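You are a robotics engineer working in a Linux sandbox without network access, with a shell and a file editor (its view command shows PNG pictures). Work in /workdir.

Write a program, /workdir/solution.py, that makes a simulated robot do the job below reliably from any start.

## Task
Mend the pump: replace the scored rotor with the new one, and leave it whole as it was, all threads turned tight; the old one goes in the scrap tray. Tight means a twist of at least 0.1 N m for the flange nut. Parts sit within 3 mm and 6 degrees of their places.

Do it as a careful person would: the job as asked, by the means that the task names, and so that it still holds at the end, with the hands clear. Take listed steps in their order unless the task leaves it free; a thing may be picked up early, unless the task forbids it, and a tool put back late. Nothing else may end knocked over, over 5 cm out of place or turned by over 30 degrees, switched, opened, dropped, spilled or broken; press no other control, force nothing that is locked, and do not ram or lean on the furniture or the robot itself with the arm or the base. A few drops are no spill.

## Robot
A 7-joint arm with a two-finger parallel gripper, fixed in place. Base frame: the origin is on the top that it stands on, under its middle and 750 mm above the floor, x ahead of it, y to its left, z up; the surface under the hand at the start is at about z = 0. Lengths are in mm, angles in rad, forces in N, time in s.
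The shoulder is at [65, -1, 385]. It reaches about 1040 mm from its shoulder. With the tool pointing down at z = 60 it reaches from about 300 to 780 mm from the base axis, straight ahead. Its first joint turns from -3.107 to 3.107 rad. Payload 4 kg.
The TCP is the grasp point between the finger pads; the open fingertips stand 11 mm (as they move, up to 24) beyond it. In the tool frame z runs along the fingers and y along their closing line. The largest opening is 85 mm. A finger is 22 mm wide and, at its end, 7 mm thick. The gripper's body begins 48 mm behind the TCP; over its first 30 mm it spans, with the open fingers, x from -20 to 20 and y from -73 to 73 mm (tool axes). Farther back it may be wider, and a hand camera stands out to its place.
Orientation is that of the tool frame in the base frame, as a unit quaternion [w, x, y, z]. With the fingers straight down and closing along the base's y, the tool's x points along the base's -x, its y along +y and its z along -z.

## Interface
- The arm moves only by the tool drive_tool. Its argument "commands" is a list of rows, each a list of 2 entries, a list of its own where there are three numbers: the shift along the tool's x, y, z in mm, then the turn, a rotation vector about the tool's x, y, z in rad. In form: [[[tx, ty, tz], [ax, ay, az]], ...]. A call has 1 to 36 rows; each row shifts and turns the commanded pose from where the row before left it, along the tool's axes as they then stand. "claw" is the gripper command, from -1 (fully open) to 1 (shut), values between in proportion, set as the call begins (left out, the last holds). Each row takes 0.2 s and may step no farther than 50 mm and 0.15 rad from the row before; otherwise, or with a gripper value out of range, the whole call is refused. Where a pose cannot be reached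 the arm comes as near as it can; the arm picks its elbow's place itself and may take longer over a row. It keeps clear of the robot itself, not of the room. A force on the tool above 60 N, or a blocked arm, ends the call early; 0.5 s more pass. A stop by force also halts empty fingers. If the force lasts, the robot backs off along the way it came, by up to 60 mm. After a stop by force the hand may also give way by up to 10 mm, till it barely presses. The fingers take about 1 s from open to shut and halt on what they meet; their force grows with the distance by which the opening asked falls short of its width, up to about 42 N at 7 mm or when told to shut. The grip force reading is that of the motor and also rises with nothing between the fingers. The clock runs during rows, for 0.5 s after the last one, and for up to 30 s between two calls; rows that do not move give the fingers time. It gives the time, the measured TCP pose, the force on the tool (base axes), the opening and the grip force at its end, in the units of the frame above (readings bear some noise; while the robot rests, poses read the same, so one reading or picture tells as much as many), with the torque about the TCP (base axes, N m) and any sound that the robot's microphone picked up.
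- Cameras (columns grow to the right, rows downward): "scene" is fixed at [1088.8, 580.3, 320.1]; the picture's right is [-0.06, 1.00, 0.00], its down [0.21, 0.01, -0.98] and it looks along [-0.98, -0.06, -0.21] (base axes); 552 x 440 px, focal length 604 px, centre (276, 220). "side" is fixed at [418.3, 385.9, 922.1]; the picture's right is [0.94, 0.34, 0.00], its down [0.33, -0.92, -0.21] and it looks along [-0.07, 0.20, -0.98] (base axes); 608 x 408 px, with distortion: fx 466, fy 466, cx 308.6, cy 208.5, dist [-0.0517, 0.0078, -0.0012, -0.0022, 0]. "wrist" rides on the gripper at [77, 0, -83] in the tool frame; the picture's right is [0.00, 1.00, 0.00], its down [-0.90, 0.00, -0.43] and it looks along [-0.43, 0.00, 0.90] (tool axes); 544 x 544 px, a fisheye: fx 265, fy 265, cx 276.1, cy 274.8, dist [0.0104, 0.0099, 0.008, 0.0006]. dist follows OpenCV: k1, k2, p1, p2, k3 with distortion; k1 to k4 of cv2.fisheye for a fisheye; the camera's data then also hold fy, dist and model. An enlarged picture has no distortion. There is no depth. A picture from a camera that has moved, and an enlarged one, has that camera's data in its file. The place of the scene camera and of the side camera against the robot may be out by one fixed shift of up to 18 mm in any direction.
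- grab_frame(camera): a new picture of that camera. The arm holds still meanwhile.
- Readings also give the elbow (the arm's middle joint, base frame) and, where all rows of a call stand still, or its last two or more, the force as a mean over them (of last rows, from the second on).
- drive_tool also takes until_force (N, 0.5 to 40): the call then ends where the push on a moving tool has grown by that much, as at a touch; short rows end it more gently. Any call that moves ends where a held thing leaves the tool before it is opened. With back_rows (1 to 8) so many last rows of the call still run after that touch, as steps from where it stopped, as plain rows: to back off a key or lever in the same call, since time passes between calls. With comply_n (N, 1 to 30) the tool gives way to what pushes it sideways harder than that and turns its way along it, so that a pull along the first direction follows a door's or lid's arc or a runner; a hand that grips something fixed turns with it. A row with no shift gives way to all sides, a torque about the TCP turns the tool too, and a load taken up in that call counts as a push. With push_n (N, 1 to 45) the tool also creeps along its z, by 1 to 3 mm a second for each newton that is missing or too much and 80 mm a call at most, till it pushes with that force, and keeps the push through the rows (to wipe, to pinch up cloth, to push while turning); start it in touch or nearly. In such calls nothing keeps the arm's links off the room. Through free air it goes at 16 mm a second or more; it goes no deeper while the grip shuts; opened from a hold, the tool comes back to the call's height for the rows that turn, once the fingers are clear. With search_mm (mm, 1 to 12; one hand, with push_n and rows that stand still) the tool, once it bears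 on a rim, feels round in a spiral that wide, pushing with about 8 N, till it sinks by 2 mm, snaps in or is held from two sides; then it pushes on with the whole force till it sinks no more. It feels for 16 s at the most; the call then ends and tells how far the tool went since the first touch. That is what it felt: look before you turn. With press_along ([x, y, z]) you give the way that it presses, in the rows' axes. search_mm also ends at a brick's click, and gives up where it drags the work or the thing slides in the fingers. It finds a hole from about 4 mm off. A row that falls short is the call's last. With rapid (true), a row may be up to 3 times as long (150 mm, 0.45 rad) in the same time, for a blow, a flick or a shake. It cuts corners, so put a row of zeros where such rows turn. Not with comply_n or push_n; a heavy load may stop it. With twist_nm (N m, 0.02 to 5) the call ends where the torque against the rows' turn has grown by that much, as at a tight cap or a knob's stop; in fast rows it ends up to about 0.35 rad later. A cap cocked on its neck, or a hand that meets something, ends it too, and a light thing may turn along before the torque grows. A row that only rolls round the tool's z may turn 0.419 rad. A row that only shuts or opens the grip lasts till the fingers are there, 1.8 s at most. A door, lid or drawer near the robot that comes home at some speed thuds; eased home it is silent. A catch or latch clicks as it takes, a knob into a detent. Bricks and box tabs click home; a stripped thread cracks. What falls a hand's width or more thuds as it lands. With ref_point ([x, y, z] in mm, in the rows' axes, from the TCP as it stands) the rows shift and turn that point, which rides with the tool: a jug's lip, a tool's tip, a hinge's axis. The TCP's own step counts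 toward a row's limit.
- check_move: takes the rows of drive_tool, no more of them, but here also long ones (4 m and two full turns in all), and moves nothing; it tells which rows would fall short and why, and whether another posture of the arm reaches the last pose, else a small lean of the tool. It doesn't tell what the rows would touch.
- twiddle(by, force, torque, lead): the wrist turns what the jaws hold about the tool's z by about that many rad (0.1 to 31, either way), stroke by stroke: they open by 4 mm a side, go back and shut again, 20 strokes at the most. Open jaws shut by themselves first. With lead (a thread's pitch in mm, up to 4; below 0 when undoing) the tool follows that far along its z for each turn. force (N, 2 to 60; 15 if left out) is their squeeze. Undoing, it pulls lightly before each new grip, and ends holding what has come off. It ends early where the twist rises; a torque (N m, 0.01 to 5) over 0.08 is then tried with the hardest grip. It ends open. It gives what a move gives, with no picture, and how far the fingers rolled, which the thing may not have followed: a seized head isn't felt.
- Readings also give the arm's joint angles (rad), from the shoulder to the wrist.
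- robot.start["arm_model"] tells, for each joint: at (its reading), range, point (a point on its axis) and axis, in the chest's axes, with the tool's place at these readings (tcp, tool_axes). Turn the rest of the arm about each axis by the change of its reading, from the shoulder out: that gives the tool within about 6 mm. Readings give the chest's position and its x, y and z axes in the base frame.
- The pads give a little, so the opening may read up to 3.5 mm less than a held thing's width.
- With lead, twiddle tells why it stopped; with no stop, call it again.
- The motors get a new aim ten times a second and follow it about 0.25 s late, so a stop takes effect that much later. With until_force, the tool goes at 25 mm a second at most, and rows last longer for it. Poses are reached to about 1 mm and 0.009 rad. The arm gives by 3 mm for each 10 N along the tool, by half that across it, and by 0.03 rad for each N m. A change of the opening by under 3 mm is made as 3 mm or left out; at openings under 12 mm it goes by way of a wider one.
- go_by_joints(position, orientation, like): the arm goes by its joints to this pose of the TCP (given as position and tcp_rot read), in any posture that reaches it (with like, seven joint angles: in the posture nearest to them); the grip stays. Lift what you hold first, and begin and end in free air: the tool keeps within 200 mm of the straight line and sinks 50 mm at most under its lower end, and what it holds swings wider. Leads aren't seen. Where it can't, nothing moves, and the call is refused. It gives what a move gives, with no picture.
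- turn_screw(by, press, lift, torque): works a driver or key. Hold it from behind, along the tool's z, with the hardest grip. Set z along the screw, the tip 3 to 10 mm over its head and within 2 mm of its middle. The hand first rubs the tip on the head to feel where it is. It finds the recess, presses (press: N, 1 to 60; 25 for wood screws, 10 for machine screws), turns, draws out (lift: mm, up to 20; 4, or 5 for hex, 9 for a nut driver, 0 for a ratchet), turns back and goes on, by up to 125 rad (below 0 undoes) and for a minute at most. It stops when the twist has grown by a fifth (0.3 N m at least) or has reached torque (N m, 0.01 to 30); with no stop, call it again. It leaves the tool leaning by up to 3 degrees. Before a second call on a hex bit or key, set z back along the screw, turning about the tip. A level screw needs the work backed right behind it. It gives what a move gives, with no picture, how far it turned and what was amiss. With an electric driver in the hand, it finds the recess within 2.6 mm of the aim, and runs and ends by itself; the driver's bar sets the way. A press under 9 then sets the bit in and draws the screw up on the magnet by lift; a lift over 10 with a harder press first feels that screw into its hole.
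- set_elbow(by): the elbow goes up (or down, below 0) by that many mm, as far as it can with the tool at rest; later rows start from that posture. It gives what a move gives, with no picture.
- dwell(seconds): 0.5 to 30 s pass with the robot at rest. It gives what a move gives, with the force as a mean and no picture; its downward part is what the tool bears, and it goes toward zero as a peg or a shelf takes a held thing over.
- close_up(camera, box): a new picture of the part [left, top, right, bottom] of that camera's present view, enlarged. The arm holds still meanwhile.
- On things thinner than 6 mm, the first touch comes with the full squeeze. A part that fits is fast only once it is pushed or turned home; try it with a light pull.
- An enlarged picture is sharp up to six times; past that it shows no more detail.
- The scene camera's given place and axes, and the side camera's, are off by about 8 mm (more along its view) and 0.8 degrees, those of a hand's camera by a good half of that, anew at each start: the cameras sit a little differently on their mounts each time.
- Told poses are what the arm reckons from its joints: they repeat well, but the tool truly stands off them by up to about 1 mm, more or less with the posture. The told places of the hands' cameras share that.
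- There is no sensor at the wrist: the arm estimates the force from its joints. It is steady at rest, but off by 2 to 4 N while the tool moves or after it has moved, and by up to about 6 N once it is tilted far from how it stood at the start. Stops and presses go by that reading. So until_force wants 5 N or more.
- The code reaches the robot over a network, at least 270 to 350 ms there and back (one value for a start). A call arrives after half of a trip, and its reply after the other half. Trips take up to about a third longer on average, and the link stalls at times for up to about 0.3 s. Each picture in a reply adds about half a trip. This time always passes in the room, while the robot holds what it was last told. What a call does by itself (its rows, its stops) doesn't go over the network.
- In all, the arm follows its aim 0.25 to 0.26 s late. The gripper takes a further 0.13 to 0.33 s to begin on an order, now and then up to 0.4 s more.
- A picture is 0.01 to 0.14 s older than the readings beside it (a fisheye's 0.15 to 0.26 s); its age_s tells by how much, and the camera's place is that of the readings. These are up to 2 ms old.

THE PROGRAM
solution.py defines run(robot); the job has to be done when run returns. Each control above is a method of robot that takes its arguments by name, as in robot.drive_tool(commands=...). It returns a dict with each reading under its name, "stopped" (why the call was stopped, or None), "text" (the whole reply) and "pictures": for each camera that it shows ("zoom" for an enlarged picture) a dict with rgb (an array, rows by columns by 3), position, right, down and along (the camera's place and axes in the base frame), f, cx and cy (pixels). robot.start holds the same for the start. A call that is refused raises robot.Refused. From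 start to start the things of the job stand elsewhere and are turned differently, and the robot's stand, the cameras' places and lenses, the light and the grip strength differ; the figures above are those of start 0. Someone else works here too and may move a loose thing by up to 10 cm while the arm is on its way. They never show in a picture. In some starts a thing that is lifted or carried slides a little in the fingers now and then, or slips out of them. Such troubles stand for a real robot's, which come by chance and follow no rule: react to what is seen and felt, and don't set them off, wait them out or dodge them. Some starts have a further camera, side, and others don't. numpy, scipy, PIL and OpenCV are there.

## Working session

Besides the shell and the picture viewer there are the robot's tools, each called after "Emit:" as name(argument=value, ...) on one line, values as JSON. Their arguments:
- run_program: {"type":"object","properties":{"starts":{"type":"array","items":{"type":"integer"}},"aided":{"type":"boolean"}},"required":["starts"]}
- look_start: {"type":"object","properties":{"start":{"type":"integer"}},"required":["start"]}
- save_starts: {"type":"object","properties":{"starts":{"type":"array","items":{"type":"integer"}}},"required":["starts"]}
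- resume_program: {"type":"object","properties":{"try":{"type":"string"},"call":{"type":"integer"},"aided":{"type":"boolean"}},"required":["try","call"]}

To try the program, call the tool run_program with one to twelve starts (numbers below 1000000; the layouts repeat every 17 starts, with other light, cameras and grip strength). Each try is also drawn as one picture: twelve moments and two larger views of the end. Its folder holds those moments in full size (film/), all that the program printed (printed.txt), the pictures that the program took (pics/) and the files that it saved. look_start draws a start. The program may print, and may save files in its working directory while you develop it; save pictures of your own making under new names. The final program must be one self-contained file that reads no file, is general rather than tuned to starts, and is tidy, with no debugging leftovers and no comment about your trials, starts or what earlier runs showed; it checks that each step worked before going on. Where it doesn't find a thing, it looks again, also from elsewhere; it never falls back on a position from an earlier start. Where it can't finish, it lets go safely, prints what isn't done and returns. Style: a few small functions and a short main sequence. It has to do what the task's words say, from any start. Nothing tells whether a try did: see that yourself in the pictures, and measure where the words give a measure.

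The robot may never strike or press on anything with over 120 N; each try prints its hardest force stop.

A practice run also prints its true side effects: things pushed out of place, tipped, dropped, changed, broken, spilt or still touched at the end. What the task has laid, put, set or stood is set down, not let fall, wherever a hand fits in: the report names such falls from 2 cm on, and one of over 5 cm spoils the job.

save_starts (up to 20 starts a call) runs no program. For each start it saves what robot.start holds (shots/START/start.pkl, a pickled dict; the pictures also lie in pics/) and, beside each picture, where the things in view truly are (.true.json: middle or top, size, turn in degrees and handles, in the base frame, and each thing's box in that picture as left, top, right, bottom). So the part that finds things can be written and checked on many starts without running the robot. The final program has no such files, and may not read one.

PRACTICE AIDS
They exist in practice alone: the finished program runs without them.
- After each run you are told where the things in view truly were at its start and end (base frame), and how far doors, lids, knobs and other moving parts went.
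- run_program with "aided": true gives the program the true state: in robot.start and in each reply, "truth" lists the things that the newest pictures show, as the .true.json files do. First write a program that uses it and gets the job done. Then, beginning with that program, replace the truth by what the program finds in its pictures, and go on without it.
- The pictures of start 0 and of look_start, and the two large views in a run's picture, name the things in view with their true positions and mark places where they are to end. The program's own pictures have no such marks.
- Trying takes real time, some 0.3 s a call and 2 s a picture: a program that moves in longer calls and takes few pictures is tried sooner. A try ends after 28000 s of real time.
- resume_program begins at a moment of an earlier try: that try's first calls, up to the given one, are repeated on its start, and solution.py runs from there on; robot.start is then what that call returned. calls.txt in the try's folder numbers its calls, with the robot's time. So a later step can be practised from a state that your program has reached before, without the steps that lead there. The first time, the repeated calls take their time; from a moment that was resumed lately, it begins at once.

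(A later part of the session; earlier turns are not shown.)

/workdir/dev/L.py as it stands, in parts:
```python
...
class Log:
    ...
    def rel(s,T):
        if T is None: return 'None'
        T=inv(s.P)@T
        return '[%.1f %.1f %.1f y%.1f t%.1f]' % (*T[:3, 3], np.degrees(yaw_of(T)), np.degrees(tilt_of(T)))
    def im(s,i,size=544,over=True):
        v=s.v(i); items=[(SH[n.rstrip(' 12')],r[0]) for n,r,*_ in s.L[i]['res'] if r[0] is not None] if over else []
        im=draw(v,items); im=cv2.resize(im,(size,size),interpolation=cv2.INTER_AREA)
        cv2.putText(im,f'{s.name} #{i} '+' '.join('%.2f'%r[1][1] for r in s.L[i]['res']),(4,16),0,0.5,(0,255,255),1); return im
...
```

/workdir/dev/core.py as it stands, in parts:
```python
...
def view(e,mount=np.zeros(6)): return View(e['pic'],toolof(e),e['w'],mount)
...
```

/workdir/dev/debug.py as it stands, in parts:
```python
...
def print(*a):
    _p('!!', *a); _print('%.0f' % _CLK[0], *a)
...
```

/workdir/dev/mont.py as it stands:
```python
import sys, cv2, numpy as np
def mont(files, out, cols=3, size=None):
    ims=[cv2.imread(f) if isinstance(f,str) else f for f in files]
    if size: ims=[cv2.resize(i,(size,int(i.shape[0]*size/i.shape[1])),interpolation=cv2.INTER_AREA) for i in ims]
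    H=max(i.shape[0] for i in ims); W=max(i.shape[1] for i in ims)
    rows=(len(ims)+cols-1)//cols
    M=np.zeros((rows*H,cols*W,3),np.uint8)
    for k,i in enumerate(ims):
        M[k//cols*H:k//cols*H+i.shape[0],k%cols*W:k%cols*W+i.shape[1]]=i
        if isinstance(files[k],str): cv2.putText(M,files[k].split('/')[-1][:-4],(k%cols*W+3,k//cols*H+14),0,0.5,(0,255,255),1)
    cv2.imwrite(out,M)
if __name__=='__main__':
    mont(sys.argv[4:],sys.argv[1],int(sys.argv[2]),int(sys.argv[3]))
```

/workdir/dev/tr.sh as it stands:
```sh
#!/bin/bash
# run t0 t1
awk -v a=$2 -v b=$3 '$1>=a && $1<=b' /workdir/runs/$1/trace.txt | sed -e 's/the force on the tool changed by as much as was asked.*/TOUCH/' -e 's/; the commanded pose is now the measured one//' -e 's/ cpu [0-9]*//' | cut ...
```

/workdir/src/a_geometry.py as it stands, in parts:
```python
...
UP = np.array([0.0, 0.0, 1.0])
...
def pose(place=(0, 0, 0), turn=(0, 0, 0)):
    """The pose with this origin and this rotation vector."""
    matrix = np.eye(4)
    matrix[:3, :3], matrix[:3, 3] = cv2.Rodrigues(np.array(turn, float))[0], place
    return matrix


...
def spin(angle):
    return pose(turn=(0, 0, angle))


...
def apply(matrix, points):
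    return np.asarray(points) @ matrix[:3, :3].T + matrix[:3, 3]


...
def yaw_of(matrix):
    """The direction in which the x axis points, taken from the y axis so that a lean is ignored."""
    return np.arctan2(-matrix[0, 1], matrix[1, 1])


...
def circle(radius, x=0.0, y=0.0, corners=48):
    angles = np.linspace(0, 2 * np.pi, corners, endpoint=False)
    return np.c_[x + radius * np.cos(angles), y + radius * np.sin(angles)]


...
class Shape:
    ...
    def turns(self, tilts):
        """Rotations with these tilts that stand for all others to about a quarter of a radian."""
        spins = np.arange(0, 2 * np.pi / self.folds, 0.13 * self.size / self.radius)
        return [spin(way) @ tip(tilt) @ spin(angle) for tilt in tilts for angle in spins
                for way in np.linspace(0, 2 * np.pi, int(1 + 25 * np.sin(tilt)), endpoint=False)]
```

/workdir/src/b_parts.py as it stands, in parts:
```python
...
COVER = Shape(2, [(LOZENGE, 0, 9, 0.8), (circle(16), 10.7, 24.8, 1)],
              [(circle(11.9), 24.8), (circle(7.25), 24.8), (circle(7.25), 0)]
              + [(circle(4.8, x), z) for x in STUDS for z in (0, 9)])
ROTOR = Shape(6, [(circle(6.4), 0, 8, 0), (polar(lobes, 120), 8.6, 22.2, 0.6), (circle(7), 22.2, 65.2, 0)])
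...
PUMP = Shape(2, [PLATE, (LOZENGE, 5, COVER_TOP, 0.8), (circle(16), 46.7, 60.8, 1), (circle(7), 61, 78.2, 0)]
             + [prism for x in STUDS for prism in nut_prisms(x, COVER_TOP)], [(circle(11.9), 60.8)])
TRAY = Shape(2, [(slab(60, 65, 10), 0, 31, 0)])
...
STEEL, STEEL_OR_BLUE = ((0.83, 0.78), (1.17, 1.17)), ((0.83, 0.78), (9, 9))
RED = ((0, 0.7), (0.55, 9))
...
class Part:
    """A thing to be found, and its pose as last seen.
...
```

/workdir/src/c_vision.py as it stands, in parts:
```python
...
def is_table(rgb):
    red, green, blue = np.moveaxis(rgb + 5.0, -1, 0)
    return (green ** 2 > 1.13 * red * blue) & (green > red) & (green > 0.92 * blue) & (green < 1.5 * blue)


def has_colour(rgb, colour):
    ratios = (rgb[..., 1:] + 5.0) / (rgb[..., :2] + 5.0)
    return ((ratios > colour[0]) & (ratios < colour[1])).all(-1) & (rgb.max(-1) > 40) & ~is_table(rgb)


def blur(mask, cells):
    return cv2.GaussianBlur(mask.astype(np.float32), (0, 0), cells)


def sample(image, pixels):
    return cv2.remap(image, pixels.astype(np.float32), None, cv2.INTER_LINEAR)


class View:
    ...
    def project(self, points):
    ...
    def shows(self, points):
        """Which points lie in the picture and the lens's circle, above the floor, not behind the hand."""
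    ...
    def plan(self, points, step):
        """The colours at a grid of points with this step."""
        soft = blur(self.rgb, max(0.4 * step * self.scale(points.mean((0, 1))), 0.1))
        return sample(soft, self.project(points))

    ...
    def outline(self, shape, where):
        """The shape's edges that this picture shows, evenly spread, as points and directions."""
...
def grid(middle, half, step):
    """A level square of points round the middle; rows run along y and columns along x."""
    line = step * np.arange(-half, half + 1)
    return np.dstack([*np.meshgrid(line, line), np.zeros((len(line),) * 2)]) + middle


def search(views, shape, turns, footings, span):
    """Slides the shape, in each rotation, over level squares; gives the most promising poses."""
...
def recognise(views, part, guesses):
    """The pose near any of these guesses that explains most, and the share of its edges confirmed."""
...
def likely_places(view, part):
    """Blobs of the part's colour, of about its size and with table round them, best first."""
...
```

```bash
cd /workdir; cat runs/031_start1127/trace.txt | cut -c1-160; echo; dev/tr.sh 031_start824 640 900; cat dev/L.py; ls runs/031_start1127/pics | head -50
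```

```text
5   see pump [1] n 16 [551.9 223.1 10.9 y40.5 t4.3] 0.24 cpu 1 call 5
8   see pump [2] n 16 [441.2 28.9 -6.5 y143.4 t5.4] 0.15 cpu 2 call 7
11   see pump [3] n 16 [-235.7 376.1 23.5 y47.4 t3.7] 0.20 cpu 3 call 9
14   see pump [4] n 16 [12.8 544.4 -21.9 y31.4 t7.3] 0.18 cpu 4 call 11
16   see pump [5] n 16 [382.4 958.0 -22.4 y68.0 t9.0] 0.17 cpu 5 call 13
19   see pump [6] n 16 [33.0 -155.3 -6.4 y87.3 t1.2] 0.26 cpu 6 call 15
27   see pump [8] n 16 [268.8 735.0 -17.9 y31.7 t3.1] 0.25 cpu 8 call 20
29   see pump [9] n 16 [603.8 257.4 4.3 y42.5 t4.3] 0.18 cpu 9 call 22
32   see pump [10] n 16 [-7.2 -128.2 2.3 y69.5 t1.0] 0.21 cpu 10 call 24
36   see pump [11] n 16 [906.3 952.7 -14.0 y50.3 t1.5] 0.21 cpu 11 call 26
43   see pump [13] n 16 [568.2 231.2 5.8 y42.8 t2.1] 0.21 cpu 13 call 31
46   see pump [14] n 16 [438.1 37.7 1.2 y144.9 t6.0] 0.17 cpu 14 call 33
49   see pump [15] n 16 [-241.8 375.5 8.4 y47.3 t4.6] 0.20 cpu 15 call 35
52   see pump [16] n 16 [32.7 548.1 -1.4 y45.6 t4.2] 0.15 cpu 16 call 37
55   see pump [17] n 16 [390.4 977.2 -28.2 y70.5 t4.0] 0.14 cpu 18 call 39
58   see pump [18] n 16 [259.7 692.0 17.0 y85.6 t3.9] 0.19 cpu 19 call 41
66   see pump [20] n 16 [48.6 557.5 -21.2 y34.5 t3.6] 0.25 cpu 20 call 46
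69   see pump [21] n 16 [106.8 115.4 -4.4 y179.9 t0.6] 0.17 cpu 21 call 48
72   see pump [22] n 16 [-223.6 356.8 10.3 y41.4 t2.2] 0.22 cpu 22 call 50
80   see pump [24] n 16 [23.5 553.4 8.1 y38.9 t1.0] 0.22 cpu 24 call 55
83   see pump [25] n 16 [664.0 339.6 17.6 y43.9 t1.4] 0.20 cpu 25 call 57
86   see pump [26] n 16 [42.6 -147.5 -3.5 y89.7 t3.6] 0.23 cpu 26 call 59
89   see pump [27] n 16 [301.2 974.8 -18.0 y8.5 t7.0] 0.28 cpu 27 call 61
92   see pump [28] n 16 [420.8 32.4 5.9 y135.3 t1.1] 0.22 cpu 28 call 63
95   see pump [29] n 16 [774.4 979.7 9.1 y131.6 t1.9] 0.28 cpu 29 call 65
102   see pump [31] n 16 [-13.3 -348.9 15.9 y44.7 t6.1] 0.19 cpu 31 call 70
105   see pump [32] n 16 [479.6 133.9 4.8 y44.4 t0.4] 0.22 cpu 32 call 72
108   see pump [33] n 16 [845.8 493.9 8.4 y44.6 t0.9] 0.23 cpu 33 call 74
111   see pump [34] n 16 [-69.2 -45.5 -0.7 y170.3 t5.5] 0.18 cpu 34 call 76
114   see pump [35] n 16 [321.9 546.5 7.2 y42.1 t2.0] 0.54 cpu 35 call 78
122   see pump [37] n 16 [-235.9 363.1 16.9 y44.9 t3.4] 0.22 cpu 36 call 83
126   see pump [38] n 16 [64.6 569.7 4.5 y29.8 t10.8] 0.16 cpu 37 call 85
128   see pump [39] n 16 [368.7 26.7 -4.2 y72.6 t1.4] 0.18 cpu 38 call 87
136   see pump [41] n 16 [-211.5 686.1 19.8 y47.8 t15.7] 0.11 cpu 40 call 92
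139   see pump [42] n 16 [107.9 589.4 -10.5 y74.7 t13.5] 0.19 cpu 41 call 94
142   see pump [43] n 16 [19.3 89.2 -5.2 y89.8 t4.3] 0.23 cpu 42 call 96
145   see pump [44] n 16 [-439.3 176.7 0.2 y47.1 t7.2] 0.19 cpu 43 call 98
148   see pump [45] n 16 [-232.4 377.5 6.4 y44.5 t1.2] 0.23 cpu 44 call 100
148 !! Stopped, as the pump is nowhere to be seen. Not done: find pump, calibrate camera, find rotor and tray, take off nuts, take off cover, scrap old rotor, f

640    call 174 [82.4 -95.1 26.9 y-90.0 t0.3] F [0.9, 1.0, 1.2] w 12.8 21.7 stopped in row 11: TOUCH
652   see nut 2 [41, 42] n 8 [81.8 -94.8 -1.4 y59.5 t0.5] 0.88 call 183
652 DONE nut 2 call 183
660   see cover [43, 44] n 18 [-0.1 0.4 35.8 y-180.0 t0.1] 0.76 call 189
664   plan [-0.1 0.4 71.3 y-90.0 t0.0] in part [0.0 0.0 35.5 y90.0 t0.0] call 191
672   shut 32.0 21.7 [1.0, -0.5, 0.9] [0.0 0.5 71.2 y-90.0 t0.2]
672  hold cover [0.1 -0.0 -35.4 y-90.0 t0.2] w 32.0 21.7 call 195
676    call 197 [-2.0 -76.9 121.5 y-89.9 t0.1] F [0.6, 1.0, -0.3] w 0.0 17.5 stopped in row 6: the held thing left the tool []
676 !! cover: it slipped out of the fingers
691   see cover [46, 47] n 30 [7.6 -27.5 39.4 y32.1 t1.8] 0.26 call 208
691   see cover [46, 47] n 236 [-12.7 -60.6 37.2 y104.0 t58.4] 0.28 call 208
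734   see cover [48, 49] n 18 [-2.0 -62.7 86.7 y-25.6 t2.9] 0.25 call 218
744   see cover [51] n 23 [1.1 -202.7 14.7 y40.1 t0.8] 0.56 call 224
756   see cover [52, 53] n 18 [1.0 -201.7 15.5 y40.5 t0.6] 0.58 call 231
764   see cover [54, 55] n 30 [1.1 -201.5 15.1 y40.2 t0.7] 0.54 call 237
764   see cover [54, 55] n 236 [1.1 -201.5 15.0 y-139.9 t0.7] 0.54 call 237
802   see cover [56, 57] n 18 [1.0 -201.8 15.5 y40.5 t0.4] 0.52 call 243
805   plan [1.0 -201.8 51.0 y-49.5 t0.0] in part [0.0 -0.0 35.5 y-90.0 t0.0] call 245
815   shut 0.0 17.0 [-1.1, 1.0, -0.2] [1.0 -202.1 50.6 y-49.7 t0.3]
817 !! cover: the fingers missed it
829   see cover [59, 60] n 30 [1.2 -201.3 14.8 y40.1 t0.8] 0.55 call 259
829   see cover [59, 60] n 236 [1.2 -201.3 14.8 y40.1 t0.8] 0.54 call 259
866   see cover [61, 62] n 18 [1.1 -201.6 15.4 y40.3 t0.4] 0.55 call 265
869   plan [1.1 -201.6 50.9 y130.3 t0.0] in part [-0.0 0.0 35.5 y90.0 t0.0] call 267
884   shut 0.0 11.9 [1.7, 0.4, -0.4] [1.4 -202.0 50.3 y130.6 t0.2]
886 !! cover: the fingers missed it
import sys,pickle
sys.path.insert(0,'/workdir/dev')
from mont import mont
for f in ('a_geometry','b_parts','c_vision'): exec(compile(open(f'/workdir/src/{f}.py').read(),f,'exec'))
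np.set_printoptions(suppress=True,linewidth=200,precision=2)
class Log:
    def __init__(s,name):
        s.L,s.P=pickle.load(open(f'/workdir/runs/{name}/log.pkl','rb')); s.name=name
    def v(s,i,mount=None):
        e=s.L[i]; pic=dict(e['pic']); pic['rgb']=cv2.imdecode(pic['rgb'],1)
        return View(pic,e['tool'],e['w'],e['mount'] if mount is None else mount)
    def rel(s,T):
        if T is None: return 'None'
        T=inv(s.P)@T
        return '[%.1f %.1f %.1f y%.1f t%.1f]' % (*T[:3, 3], np.degrees(yaw_of(T)), np.degrees(tilt_of(T)))
    def im(s,i,size=544,over=True):
        v=s.v(i); items=[(SH[n.rstrip(' 12')],r[0]) for n,r,*_ in s.L[i]['res'] if r[0] is not None] if over else []
        im=draw(v,items); im=cv2.resize(im,(size,size),interpolation=cv2.INTER_AREA)
        cv2.putText(im,f'{s.name} #{i} '+' '.join('%.2f'%r[1][1] for r in s.L[i]['res']),(4,16),0,0.5,(0,255,255),1); return im
SH={'pump':PUMP,'nut':NUT,'cover':COVER,'new rotor':ROTOR,'scored rotor':ROTOR,'outer ring':RING,'scrap tray':TRAY}
def draw(v,items,k=2):
    im=cv2.resize(v.rgb[:,:,::-1],None,fx=k,fy=k,interpolation=cv2.INTER_CUBIC)
    for sh,T in items:
        P,_=v.outline(sh,T); Q=v.match(sh,T,0.35)[0]
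        for S,c in((P,(255,0,255)),(Q,(0,255,0))):
            if len(S):
                for u in v.project(apply(T,S)): cv2.circle(im,tuple(np.round(((u+0.5)*k-0.5)*16).astype(int)),14*k,c,-1,cv2.LINE_AA,4)
    return im
000_scene.json
000_scene.png
000_side.json
000_side.png
000_wrist.json
000_wrist.png
003_wrist.json
003_wrist.png
006_zoom.json
006_zoom.png
008_zoom.json
008_zoom.png
011_zoom.json
011_zoom.png
013_zoom.json
013_zoom.png
016_zoom.json
016_zoom.png
018_zoom.json
018_zoom.png
022_wrist.json
022_wrist.png
024_zoom.json
024_zoom.png
027_zoom.json
027_zoom.png
029_zoom.json
029_zoom.png
032_zoom.json
032_zoom.png
036_wrist.json
036_wrist.png
038_zoom.json
038_zoom.png
040_zoom.json
040_zoom.png
043_zoom.json
043_zoom.png
046_zoom.json
046_zoom.png
048_zoom.json
048_zoom.png
051_zoom.json
051_zoom.png
055_wrist.json
055_wrist.png
057_zoom.json
057_zoom.png
059_zoom.json
059_zoom.png
```

View /workdir/runs/031_start1127/film.png

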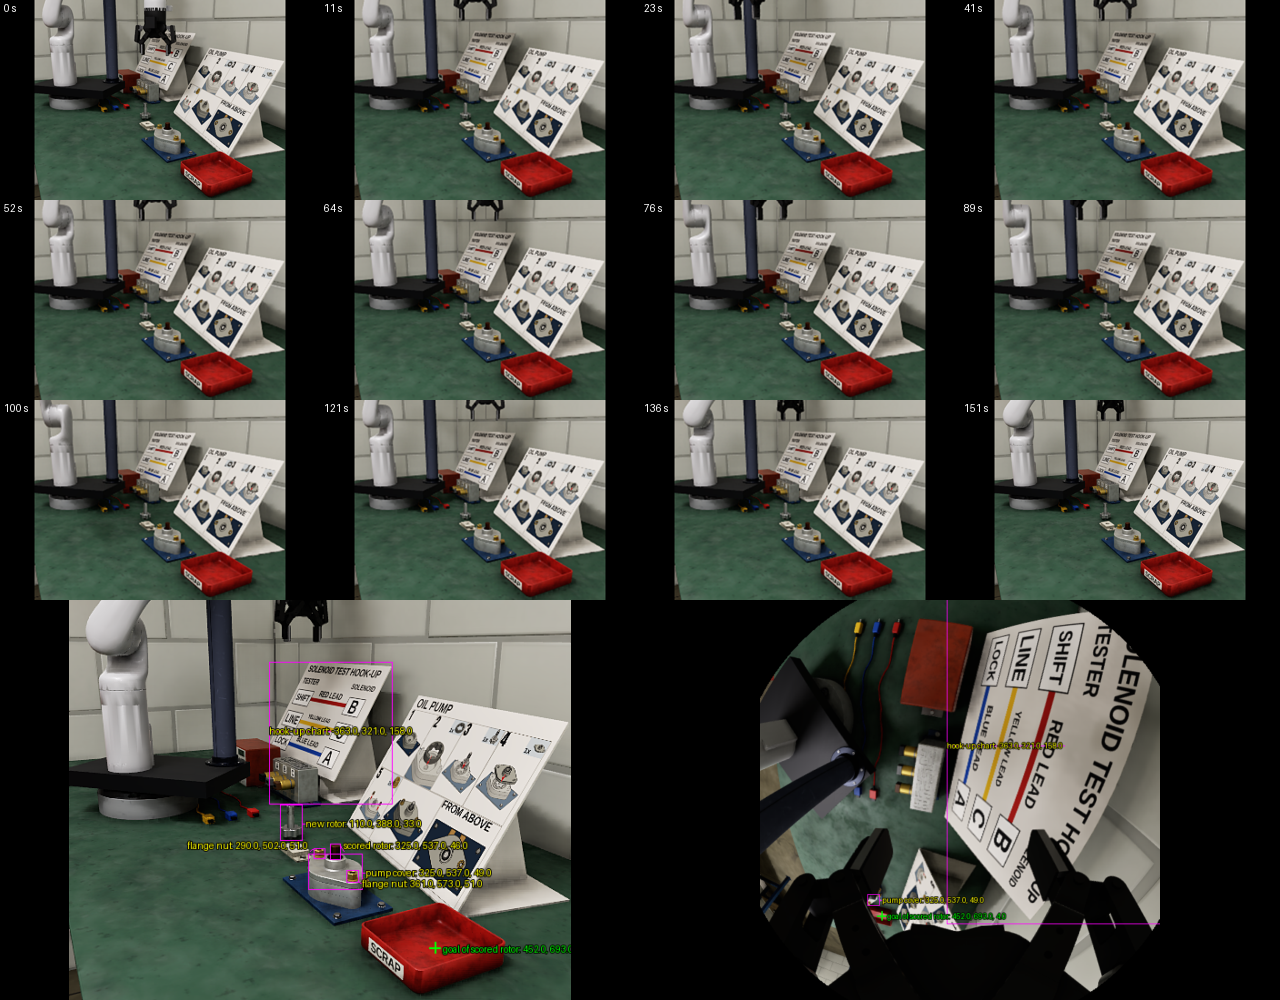

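```bash
cd /workdir; cat dev/mont.py; cat > dev/w1.py <<'EOF'
from L import *
g=Log('031_start1127')
ims=[]
part=Part('pump',PUMP,STEEL_OR_BLUE)
for i in (0,7,19,30):
    v=g.v(i); im=v.rgb[:,:,::-1].copy()
    pl=likely_places(v,part)
    for k,p in enumerate(pl[:8]):
        u=v.project(p).astype(int); cv2.putText(im,str(k),tuple(u),0,0.7,(0,255,255),2)
    u=v.project(np.array([325,537,20.])).astype(int); cv2.circle(im,tuple(u),4,(255,0,255),-1)
    m=np.zeros_like(im); m[is_table(v.rgb)]=(0,120,0); m[has_colour(v.rgb,STEEL_OR_BLUE)]=(255,255,255)
    ims+= [im,m]
    print(i,v.tool[:3,3],np.degrees(yaw_of(v.tool)),pl[:8].round())
cv2.imwrite('/workdir/dev/a.png',cv2.resize(np.vstack([np.hstack(ims[0::2]),np.hstack(ims[1::2])]),None,fx=0.8,fy=0.8,interpolation=cv2.INTER_AREA))
EOF
cd dev; python3 w1.py
```

```text
import sys, cv2, numpy as np
def mont(files, out, cols=3, size=None):
    ims=[cv2.imread(f) if isinstance(f,str) else f for f in files]
    if size: ims=[cv2.resize(i,(size,int(i.shape[0]*size/i.shape[1])),interpolation=cv2.INTER_AREA) for i in ims]
    H=max(i.shape[0] for i in ims); W=max(i.shape[1] for i in ims)
    rows=(len(ims)+cols-1)//cols
    M=np.zeros((rows*H,cols*W,3),np.uint8)
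    for k,i in enumerate(ims):
        M[k//cols*H:k//cols*H+i.shape[0],k%cols*W:k%cols*W+i.shape[1]]=i
        if isinstance(files[k],str): cv2.putText(M,files[k].split('/')[-1][:-4],(k%cols*W+3,k//cols*H+14),0,0.5,(0,255,255),1)
    cv2.imwrite(out,M)
if __name__=='__main__':
    mont(sys.argv[4:],sys.argv[1],int(sys.argv[2]),int(sys.argv[3]))
0 [116.3 430.4 379.7] -180.0 [[ 640.  268.   10.]
 [-197.  325.   10.]
 [ 388.  -14.   10.]
 [  16.  592.   10.]
 [  94. -116.   10.]
 [ 352. 1030.   10.]
 [ 334.  523.   10.]
 [-119.   49.   10.]]
7 [316.3 350.4 380.1] 151.17735212367094 [[240. 771.  10.]
 [678. 294.  10.]
 [ 24. -87.  10.]
 [849. 918.  10.]]
19 [-96.9 404.2 379.1] -151.51054239814772 [[  61.  601.   10.]
 [ 103.  118.   10.]
 [-260.  370.   10.]]
30 [453.  184.7 380.5] 123.02573595365158 [[  18. -351.   10.]
 [ 480.   84.   10.]
 [ -27.  -72.   10.]
 [ 882.  492.   10.]
 [ 336.  519.   10.]]
```

View /workdir/dev/a.png

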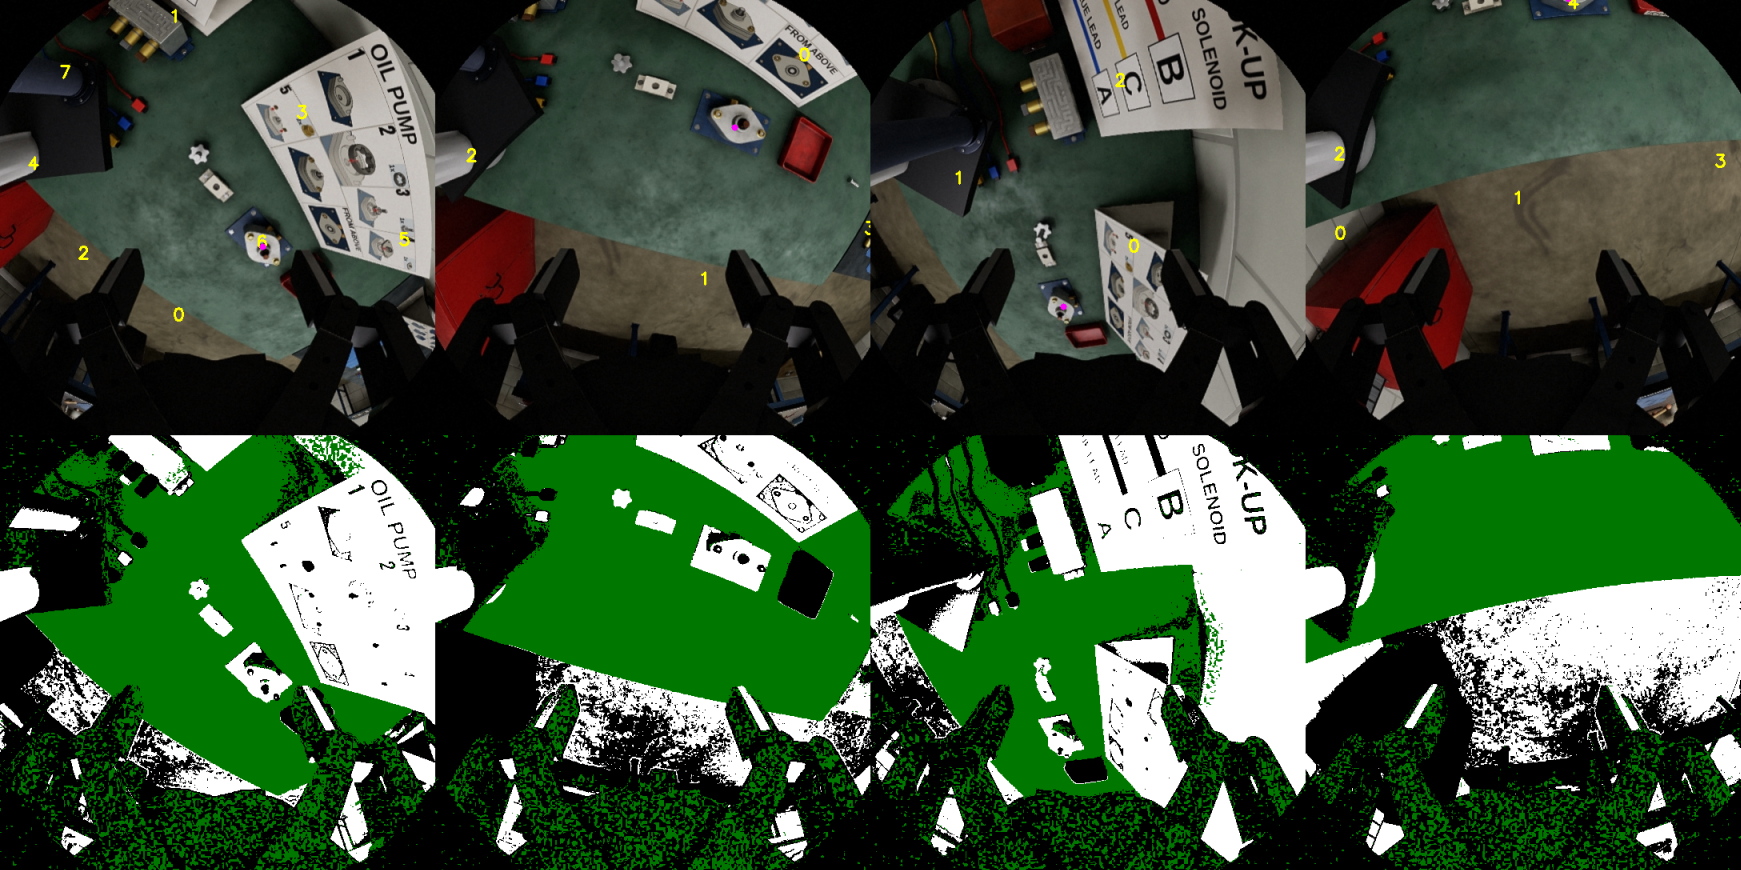

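```bash
cd /workdir/dev; cat > w2.py <<'EOF'
from L import *
g=Log('031_start824')
mont([g.im(i,500,over=False) for i in (46,51,52,53)]+[g.im(i,500) for i in (52,53)],'/workdir/dev/a.png',3)
part=Part('cover',COVER,STEEL,32,12,(0,np.pi),1.1)
for ids in ((51,),(52,53),(54,55),(59,60)):
    vs=[g.v(i) for i in ids]
    foot=apply(g.P,(1,-200,0))
    w,s=recognise(vs,part,search(vs,COVER,COVER.turns(part.tilts),[foot+z*UP for z in (0,4,36,45)],50))
    print(ids,g.rel(w),s)
EOF
python3 w2.py; cd ..; dev/tr.sh 031_start117 990 1150; dev/tr.sh 031_start1026 850 930
```

```text
(51,) [1.3 -203.2 22.2 y-139.6 t179.7] 0.919831223628692
(52, 53) [1.0 -201.7 23.7 y-139.5 t179.7] 0.8730569948186528
(54, 55) [1.2 -201.9 23.7 y-139.5 t179.3] 0.8903394255874674
(59, 60) [1.3 -201.6 23.3 y-139.7 t179.2] 0.9064935064935065
1008   see cover [81, 82] n 18 [0.5 -0.1 35.7 y-179.9 t0.1] 0.81 call 350
1008 DONE cover call 350
1017   see nut 1 [83, 84] n 8 [-80.9 -93.3 -1.5 y120.0 t0.2] 0.85 call 356
1019   plan [-80.9 -93.3 26.8 y-90.0 t0.0] in part [0.0 0.0 28.3 y150.0 t0.0] call 358
1028   shut 0.0 34.7 [-1.0, 0.7, 0.2] [-81.0 -93.6 26.8 y-90.0 t0.1]
1029 !! nut 1: the fingers missed it
1040   see nut 1 [86, 87] n 74 None 0.00 call 371
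1040   see nut 1 [86, 87] n 235 None 0.00 call 371
1077   see nut 1 [88, 89] n 8 None 0.00 call 377
1085   see nut 1 [91] n 54 [16.5 -102.1 7.8 y0.3 t2.5] 0.68 call 383
1097   see nut 1 [92, 93] n 8 [18.8 -102.9 1.8 y-0.1 t0.1] 0.71 call 390
1104   see nut 1 [94, 95] n 74 [18.9 -102.1 -0.6 y60.1 t0.3] 0.77 call 396
1104   see nut 1 [94, 95] n 235 [18.9 -102.1 -0.7 y-120.1 t0.4] 0.76 call 396
1142   see nut 1 [96, 97] n 8 [18.9 -102.5 1.4 y-0.3 t0.3] 0.70 call 402
1149   see nut 1 [98] n 54 [-20.9 50.0 17.7 y-63.2 t99.9] 0.33 call 406
852   see new rotor [65, 66] n 6 [0.1 0.4 12.9 y60.2 t0.2] 0.78 call 295
852 DONE new rotor call 295
860   see cover [67, 68] n 18 [-0.5 -129.8 -0.1 y0.1 t0.2] 0.91 call 301
863   plan [-0.5 -129.8 35.4 y-89.9 t0.0] in part [0.0 0.0 35.5 y-90.0 t0.0] call 303
871   shut 0.0 16.2 [-2.4, 1.9, -1.9] [-0.3 -129.7 35.1 y-89.7 t0.2]
873 !! cover: the fingers missed it
884   see cover [70, 71] n 30 [2.7 -195.8 -0.5 y5.0 t0.1] 0.77 call 316
893   see cover [72, 73] n 18 [2.6 -195.8 0.0 y-175.0 t0.2] 0.89 call 322
896   plan [2.6 -195.8 35.5 y-85.0 t0.0] in part [0.0 0.0 35.5 y90.0 t0.0] call 324
906   shut 32.1 20.1 [0.9, -0.3, -2.2] [3.2 -196.0 35.6 y-85.1 t0.3]
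906  hold cover [-0.4 -0.6 -35.6 y-89.8 t0.3] w 32.1 20.1 call 329
914   see cover [75] n 19 [0.9 0.4 83.5 y179.8 t0.1] 0.89 call 333
914   grasp [-0.7 -0.2 -35.8 y-90.0 t0.3]
```

View /workdir/dev/a.png

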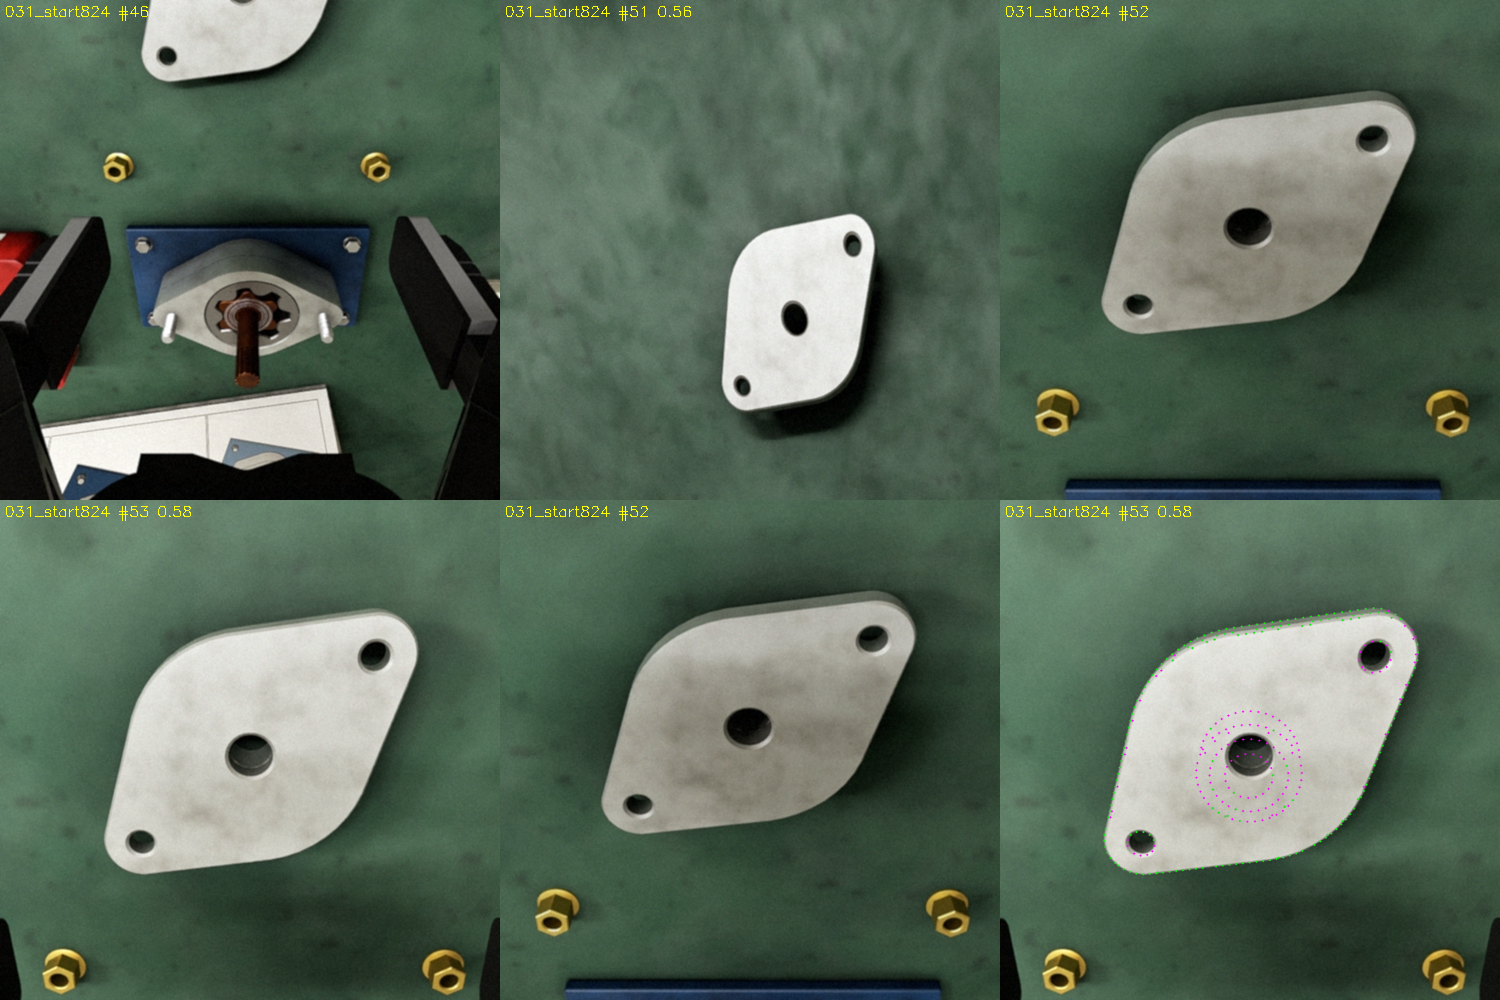

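```bash
cd /workdir; grep -n "DONE nut\|nut . \[" runs/031_start117/trace.txt | cut -c1-120 | sed -n 1,60p
```

```text
30:215   see nut 1 [31, 32] n 8 [-50.2 0.3 44.2 y0.1 t0.0] 0.90 cpu 77 call 102
33:305   see nut 1 [34, 35] n 8 [-50.1 0.1 47.4 y-10.1 t0.1] 0.88 cpu 78 call 117
36:398   see nut 1 [37, 38] n 8 [-50.2 0.0 50.3 y49.1 t0.3] 0.88 cpu 79 call 133
40:471  hold nut 1 [-0.1 0.0 -28.1 y90.0 t0.0] w 12.8 42.0 call 141
41:474   see nut 1 [40] n 19 [-49.9 -0.5 64.2 y-71.5 t0.2] 0.89 cpu 79 call 144
44:503   see nut 1 [41, 42] n 8 [-80.9 -93.3 -1.2 y60.1 t0.6] 0.86 cpu 80 call 158
45:503 DONE nut 1 call 158
46:511   see nut 2 [43, 44] n 8 [49.8 0.7 44.0 y60.2 t0.2] 0.90 cpu 81 call 164
49:599   see nut 2 [46, 47] n 8 [49.7 0.9 46.5 y79.7 t0.5] 0.88 cpu 82 call 178
52:689   see nut 2 [49, 50] n 8 [49.9 0.9 49.1 y139.4 t0.1] 0.90 cpu 82 call 193
56:746  hold nut 2 [-0.1 -0.0 -28.2 y90.0 t0.0] w 12.8 42.3 call 201
57:749   see nut 2 [52] n 19 [50.7 0.5 63.6 y-100.9 t0.5] 0.93 cpu 83 call 204
60:777   see nut 2 [53, 54] n 8 [19.0 -101.8 -1.0 y-0.4 t0.4] 0.86 cpu 84 call 217
61:777 DONE nut 2 call 217
97:1017   see nut 1 [83, 84] n 8 [-80.9 -93.3 -1.5 y120.0 t0.2] 0.85 cpu 97 call 356
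101:1040   see nut 1 [86, 87] n 74 None 0.00 cpu 113 call 371
102:1040   see nut 1 [86, 87] n 235 None 0.00 cpu 271 call 371
103:1077   see nut 1 [88, 89] n 8 None 0.00 cpu 271 call 377
104:1085   see nut 1 [91] n 54 [16.5 -102.1 7.8 y0.3 t2.5] 0.68 cpu 273 call 383
105:1097   see nut 1 [92, 93] n 8 [18.8 -102.9 1.8 y-0.1 t0.1] 0.71 cpu 273 call 390
106:1104   see nut 1 [94, 95] n 74 [18.9 -102.1 -0.6 y60.1 t0.3] 0.77 cpu 290 call 396
107:1104   see nut 1 [94, 95] n 235 [18.9 -102.1 -0.7 y-120.1 t0.4] 0.76 cpu 453 call 396
108:1142   see nut 1 [96, 97] n 8 [18.9 -102.5 1.4 y-0.3 t0.3] 0.70 cpu 454 call 402
109:1149   see nut 1 [98] n 54 [-20.9 50.0 17.7 y-63.2 t99.9] 0.33 cpu 455 call 406
110:1152   see nut 1 [99] n 54 [-76.4 -157.9 8.9 y3.3 t1.8] 0.70 cpu 457 call 408
111:1164   see nut 1 [100, 101] n 8 [-75.2 -163.3 6.8 y3.0 t0.7] 0.56 cpu 457 call 415
112:1171   see nut 1 [102, 103] n 74 [-75.1 -158.6 -1.1 y3.5 t0.4] 0.77 cpu 474 call 421
113:1196   see nut 1 [104, 105] n 8 [-75.2 -158.4 -1.5 y63.4 t0.5] 0.86 cpu 475 call 427
116:1208  hold nut 1 [-0.2 -0.0 -28.0 y150.0 t0.3] w 12.8 42.7 call 434
117:1217   see nut 1 [107] n 19 [-49.5 -0.3 60.1 y59.8 t0.1] 0.86 cpu 476 call 439
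121:1297   see nut 1 [108, 109] n 8 [-50.2 0.4 49.1 y40.1 t0.2] 0.88 cpu 477 call 450
124:1381   see nut 1 [111, 112] n 8 [-50.2 0.4 46.2 y-19.9 t0.4] 0.89 cpu 477 call 465
128:1466   see nut 1 [114, 115] n 8 [-50.2 -0.0 44.4 y35.5 t0.2] 0.90 cpu 478 call 481
129:1466 DONE nut 1 call 481
130:1474   see nut 2 [116, 117] n 8 [19.0 -101.6 -1.7 y59.5 t0.5] 0.87 cpu 479 call 487
133:1485  hold nut 2 [0.1 -0.2 -28.6 y149.8 t0.1] w 12.8 42.6 call 493
134:1493   see nut 2 [119] n 19 [50.2 -0.9 60.3 y60.2 t0.1] 0.89 cpu 479 call 498
138:1571   see nut 2 [120, 121] n 8 [49.9 0.9 48.5 y59.8 t0.3] 0.89 cpu 480 call 509
141:1658   see nut 2 [123, 124] n 8 [49.8 0.4 46.3 y-0.7 t0.5] 0.91 cpu 481 call 524
145:1758   see nut 2 [126, 127] n 8 [49.9 0.6 44.2 y-24.9 t0.4] 0.92 cpu 482 call 540
146:1758 DONE nut 2 call 540
```

```bash
cd /workdir/dev; cat > w3.py <<'EOF'
from L import *
import glob,os
runs=[os.path.basename(p) for p in sorted(glob.glob('/workdir/runs/017_*')+glob.glob('/workdir/runs/018_*')+glob.glob('/workdir/runs/031_*'))]
for r in runs:
    g=Log(r); P=g.P if g.P is not None else pose((325,537,0))@spin(np.pi/4)
    e=[i for i,e in enumerate(g.L) if any(n=='pump' and rr[1]>0.6 for n,rr,*_ in e['res'])]
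    v=g.v(0)
    pts=apply(P,[(x,y,5) for x in (-65,-50,50,65) for y in (-38,38)])
    pts=pts[v.shows(pts)]
    rgb=sample(v.rgb,v.project(pts)[None])[0].astype(float) if len(pts) else np.zeros((1,3))
    rat=(rgb[:,1:]+5)/(rgb[:,:2]+5)
    out=[]
    for col in (STEEL_OR_BLUE,((1.1,1.25),(9,9))):
        pl=likely_places(v,Part('p',PUMP,col)); d=norm(pl[:,:2]-P[:2,3],axis=1)
        out.append((int(d.argmin()) if len(d) and d.min()<60 else None,len(d), int(d.min()) if len(d) else None))
    fr=[]
    for i in e:
        vv=g.v(i); w=[rr[0] for n,rr,*_ in g.L[i]['res'] if n=='pump'][0]
        p=vv.outline(PUMP,w)[0]*[.85,.85,1]
        fr.append(has_colour(sample(vv.rgb,vv.project(apply(w,p))[None]),((1.1,1.25),(9,9))).mean())
    print(r,np.median(rgb,0),np.median(rat,0),out,np.round(fr,2))
EOF
python3 w3.py
```

```text
017_start0 [107.5 125.5 147.5] [1.15 1.18] [(5, 8, 15), (None, 1, 713)] [0.1  0.24 0.15 0.12 0.21 0.23 0.23]
017_start1 [46.  61.  89.5] [1.29 1.43] [(None, 4, 252), (0, 1, 55)] [0.46 0.31 0.17 0.13 0.2  0.24 0.2 ]
017_start10 [94.5 86.  92. ] [1.01 1.05] [(None, 5, 256), (None, 0, None)] [0.02 0.26 0.07 0.05 0.1  0.25 0.19]
017_start12 [ 98.  108.5 121. ] [1.12 1.13] [(6, 7, 17), (None, 0, None)] [0.12 0.24 0.12 0.11 0.19 0.27 0.28]
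017_start13 [ 69.5  94.5 123.5] [1.34 1.45] [(None, 4, 249), (None, 1, 63)] [0.29 0.28 0.2  0.16 0.21 0.26 0.22]
017_start15 [103. 123. 148.] [1.19 1.2 ] [(None, 6, 67), (None, 0, None)] [0.12 0.29 0.13 0.12 0.21 0.27 0.27]
017_start16 [ 63.5  86.5 118. ] [1.34 1.4 ] [(None, 6, 266), (None, 2, 70)] [0.28 0.25 0.17 0.12 0.2  0.29 0.28]
017_start2 [49.5 68.5 97.5] [1.35 1.35] [(3, 5, 11), (0, 2, 57)] [0.25 0.24 0.15 0.12 0.19 0.26 0.27]
017_start3 [107.  104.5 130. ] [1.06 1.14] [(4, 7, 22), (None, 0, None)] [0.15 0.28 0.17 0.13 0.18 0.25 0.27]
017_start5 [ 87.5 102.  111.5] [1.07 1.1 ] [(4, 8, 29), (None, 0, None)] [0.07 0.29 0.13 0.1  0.18 0.22 0.2 ]
017_start7 [ 49.   72.  102.5] [1.43 1.47] [(0, 3, 4), (0, 1, 47)] [0.3  0.26 0.21 0.15 0.19 0.27 0.27]
017_start8 [110.  127.5 157. ] [1.23 1.27] [(0, 6, 5), (0, 1, 42)] [0.3  0.32 0.2  0.16 0.21 0.22 0.27]
018_start0 [112.5 130.  153.5] [1.15 1.18] [(5, 8, 15), (None, 1, 708)] [0.1  0.25 0.14 0.12 0.21 0.23 0.28]
018_start1 [46.  61.  89.5] [1.29 1.43] [(None, 4, 252), (0, 1, 55)] [0.46 0.24 0.17 0.13 0.19 0.29 0.21]
018_start10 [95.5 87.  93. ] [1.01 1.05] [(None, 5, 256), (None, 0, None)] [0.02 0.25 0.07 0.05 0.11 0.21 0.18]
018_start12 [100.5 111.5 123.5] [1.13 1.13] [(6, 7, 18), (None, 0, None)] [0.13 0.31 0.11 0.11 0.21 0.29 0.28]
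018_start3 [105.  104.  129.5] [1.06 1.13] [(4, 7, 22), (None, 0, None)] [0.16 0.26 0.17 0.13 0.2  0.21 0.22]
018_start5 [ 87.5 102.  111.5] [1.08 1.1 ] [(4, 8, 29), (None, 0, None)] [0.07 0.25 0.13 0.1  0.19 0.28 0.27]
018_start7 [ 50.5  72.  103.5] [1.44 1.44] [(0, 3, 4), (0, 1, 47)] [0.3  0.24 0.2  0.15 0.21 0.22 0.28]
018_start8 [108.  125.  155.5] [1.24 1.26] [(0, 6, 5), (0, 1, 42)] [0.29 0.31 0.2  0.17 0.21 0.29 0.21]
031_start1026 [82. 90. 96.] [1.06 1.1 ] [(3, 5, 8), (None, 0, None)] [0.03 0.16 0.23 0.11 0.09 0.17 0.23 0.26]
031_start1127 [65. 78. 99.] [1.19 1.25] [(6, 8, 16), (None, 0, None)] []
031_start117 [137.5 162.5 190.5] [1.18 1.17] [(4, 6, 19), (None, 0, None)] [0.03 0.2  0.24 0.11 0.11 0.19 0.22 0.25]
031_start1228 [ 48.5  69.5 100. ] [1.34 1.38] [(None, 4, 265), (0, 1, 54)] [0.28 0.21 0.23 0.12 0.11 0.21 0.24 0.21]
031_start218 [44.  63.5 87.5] [1.32 1.21] [(2, 3, 21), (0, 1, 50)] [0.26 0.18 0.23 0.09 0.08 0.16 0.22 0.21]
031_start319 [101.5 111.5 123.5] [1.06 1.08] [(None, 6, 82), (None, 0, None)] [0.06 0.2  0.23 0.12 0.1  0.21 0.22 0.28]
031_start420 [ 72.   84.  109.5] [1.18 1.32] [(6, 7, 13), (None, 1, 71)] [0.1  0.21 0.28 0.19 0.13 0.21 0.29 0.21]
031_start521 [118.  137.5 174.5] [1.19 1.26] [(5, 7, 20), (None, 1, 67)] [0.16 0.26 0.25 0.15 0.13 0.21 0.22 0.23]
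031_start622 [ 87.5 102.5 130. ] [1.18 1.23] [(4, 7, 16), (None, 1, 61)] [0.17 0.17 0.29 0.12 0.1  0.19 0.25 0.27]
031_start723 [ 55.5  76.  104.5] [1.3 1.3] [(2, 4, 1), (0, 2, 44)] [0.3  0.19 0.3  0.15 0.1  0.19 0.28 0.27]
031_start824 [52.  66.5 73.5] [1.12 1.16] [(1, 5, 5), (0, 1, 40)] [0.28 0.18 0.28 0.12 0.1  0.2  0.27 0.27]
031_start925 [ 79.5  89.  105. ] [1.13 1.23] [(0, 4, 7), (0, 1, 46)] [0.29 0.21 0.31 0.19 0.14 0.2  0.23 0.23]
```

```bash
cd /workdir/dev; cat > w4.py <<'EOF'
from L import *
import glob,os,collections
runs=[os.path.basename(p) for p in sorted(glob.glob('/workdir/runs/017_*')+glob.glob('/workdir/runs/031_*'))]
def variants(view,shape,colour,cache):
    if not cache:
        points = grid([*view.eye[:2], 10], 200, 3); cache+= [points,view.plan(points, 3), view.shows(points)]
    points,rgb,shown=cache; cells=shape.radius/5
    mask = has_colour(rgb, colour) & shown; T=is_table(rgb)
    b1=blur(mask,cells); dog=b1-blur(mask,2*cells); broad=blur(T,cells+14)
    def peaks(m,thr,w):
        pk=(m>thr)&(m==cv2.dilate(m,np.ones((int(w*cells)*2+1,)*2))); return points[pk][np.argsort(-m[pk])]
    out={'old':peaks(dog*(broad>0.2),0.06,3)}
    out['w2']=peaks(dog*broad**2,0.005,1.5)
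    out['w3']=peaks(dog*broad**3,0.002,1.5)
    b2=blur(mask,0.6*cells); d2=b2-blur(mask,1.2*cells)
    out['fine2']=peaks(d2*broad**2,0.005,1.5)
    Ts=T&shown
    br2=blur(Ts,cells+14)/(blur(shown,cells+14)+0.05)
    out['norm2']=peaks(dog*br2**2,0.005,1.5)
    out['b1']=peaks(b1*(b1-blur(mask,2*cells)>0)*br2**2,0.005,1.5)
    ring=(4*blur(Ts,1.4*cells)-2*blur(Ts,cells))/(4*blur(shown,1.4*cells)-2*blur(shown,cells)+0.1)
    out['ring']=peaks(dog*(0.1+ring.clip(0,1))**2*(broad>0.2),0.001,1.5)
    return out
R=collections.defaultdict(list)
for r in runs:
    g=Log(r); P=g.P if g.P is not None else pose((325,537,0))@spin(np.pi/4)
    first={}
    for i,e in enumerate(g.L):
        for n,rr,ids,*_ in e['res']:
            if rr[1]>0.6 and len(ids)==2 and n not in first: first[n]=(i,rr[0])
    stop=first['nut 1'][0] if 'nut 1' in first else len(g.L)
    for i,e in enumerate(g.L[:stop]):
        if e['pic'].get('model')!='fisheye': continue
        v=g.v(i); cache=[]
        for n,sh,col,W,tol in (('pump',PUMP,STEEL_OR_BLUE,P,60),('rotor',ROTOR,STEEL,first.get('new rotor',(0,None))[1],30),('tray',TRAY,RED,first.get('scrap tray',(0,None))[1],60)):
            if W is None or not v.shows(apply(W,[(0,0,10)])).all(): continue
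            for k,pl in variants(v,sh,col,cache).items():
                d=norm(pl[:,:2]-W[:2,3],axis=1); ok=np.flatnonzero(d<tol)
                R[n,k].append((ok[0] if len(ok) else 99,d[ok[0]] if len(ok) else np.nan,len(pl)))
for k,x in R.items():
    x=np.array(x); print(k,len(x),'top1 %.2f top3 %.2f top6 %.2f any %.2f'%tuple((x[:,0]<t).mean() for t in (1,3,6,99)),'err %.0f %.0f'%(np.nanmean(x[:,1]),np.nanmax(x[:,1])),'n %.0f'%x[:,2].mean())
EOF
time python3 w4.py
```

```text
('pump', 'old') 110 top1 0.04 top3 0.31 top6 0.59 any 0.64 err 14 39 n 5
('pump', 'w2') 110 top1 0.92 top3 0.98 top6 0.98 any 0.98 err 25 56 n 7
('pump', 'w3') 110 top1 0.93 top3 0.98 top6 0.98 any 0.98 err 31 52 n 7
('pump', 'fine2') 110 top1 0.93 top3 0.98 top6 0.99 any 0.99 err 20 45 n 11
('pump', 'norm2') 110 top1 0.78 top3 0.99 top6 0.99 any 0.99 err 24 50 n 7
('pump', 'b1') 110 top1 0.89 top3 0.99 top6 0.99 any 0.99 err 27 50 n 7
('pump', 'ring') 110 top1 0.76 top3 0.98 top6 0.99 any 0.99 err 19 45 n 8
('rotor', 'old') 101 top1 0.70 top3 0.94 top6 0.96 any 0.96 err 6 16 n 21
('rotor', 'w2') 101 top1 0.45 top3 0.95 top6 0.95 any 0.95 err 6 16 n 29
('rotor', 'w3') 101 top1 0.45 top3 0.91 top6 0.92 any 0.92 err 6 16 n 28
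('rotor', 'fine2') 101 top1 0.57 top3 0.84 top6 1.00 any 1.00 err 5 13 n 42
('rotor', 'norm2') 101 top1 0.45 top3 0.94 top6 0.94 any 0.94 err 6 16 n 29
('rotor', 'b1') 101 top1 0.16 top3 0.89 top6 0.89 any 0.89 err 5 16 n 25
('rotor', 'ring') 101 top1 0.91 top3 1.00 top6 1.00 any 1.00 err 5 13 n 35
('tray', 'old') 98 top1 0.76 top3 0.97 top6 0.97 any 0.97 err 14 49 n 1
('tray', 'w2') 98 top1 0.98 top3 0.98 top6 0.98 any 0.98 err 24 58 n 2
('tray', 'w3') 98 top1 0.93 top3 0.95 top6 0.95 any 0.95 err 30 56 n 2
('tray', 'fine2') 98 top1 0.96 top3 0.97 top6 0.97 any 0.97 err 26 59 n 2
('tray', 'norm2') 98 top1 0.97 top3 0.97 top6 0.97 any 0.97 err 23 54 n 2
('tray', 'b1') 98 top1 0.94 top3 0.94 top6 0.94 any 0.94 err 28 57 n 2
('tray', 'ring') 98 top1 0.98 top3 0.98 top6 0.98 any 0.98 err 19 49 n 3
real	0m35.616s
user	0m34.326s
sys	0m0.655s
```

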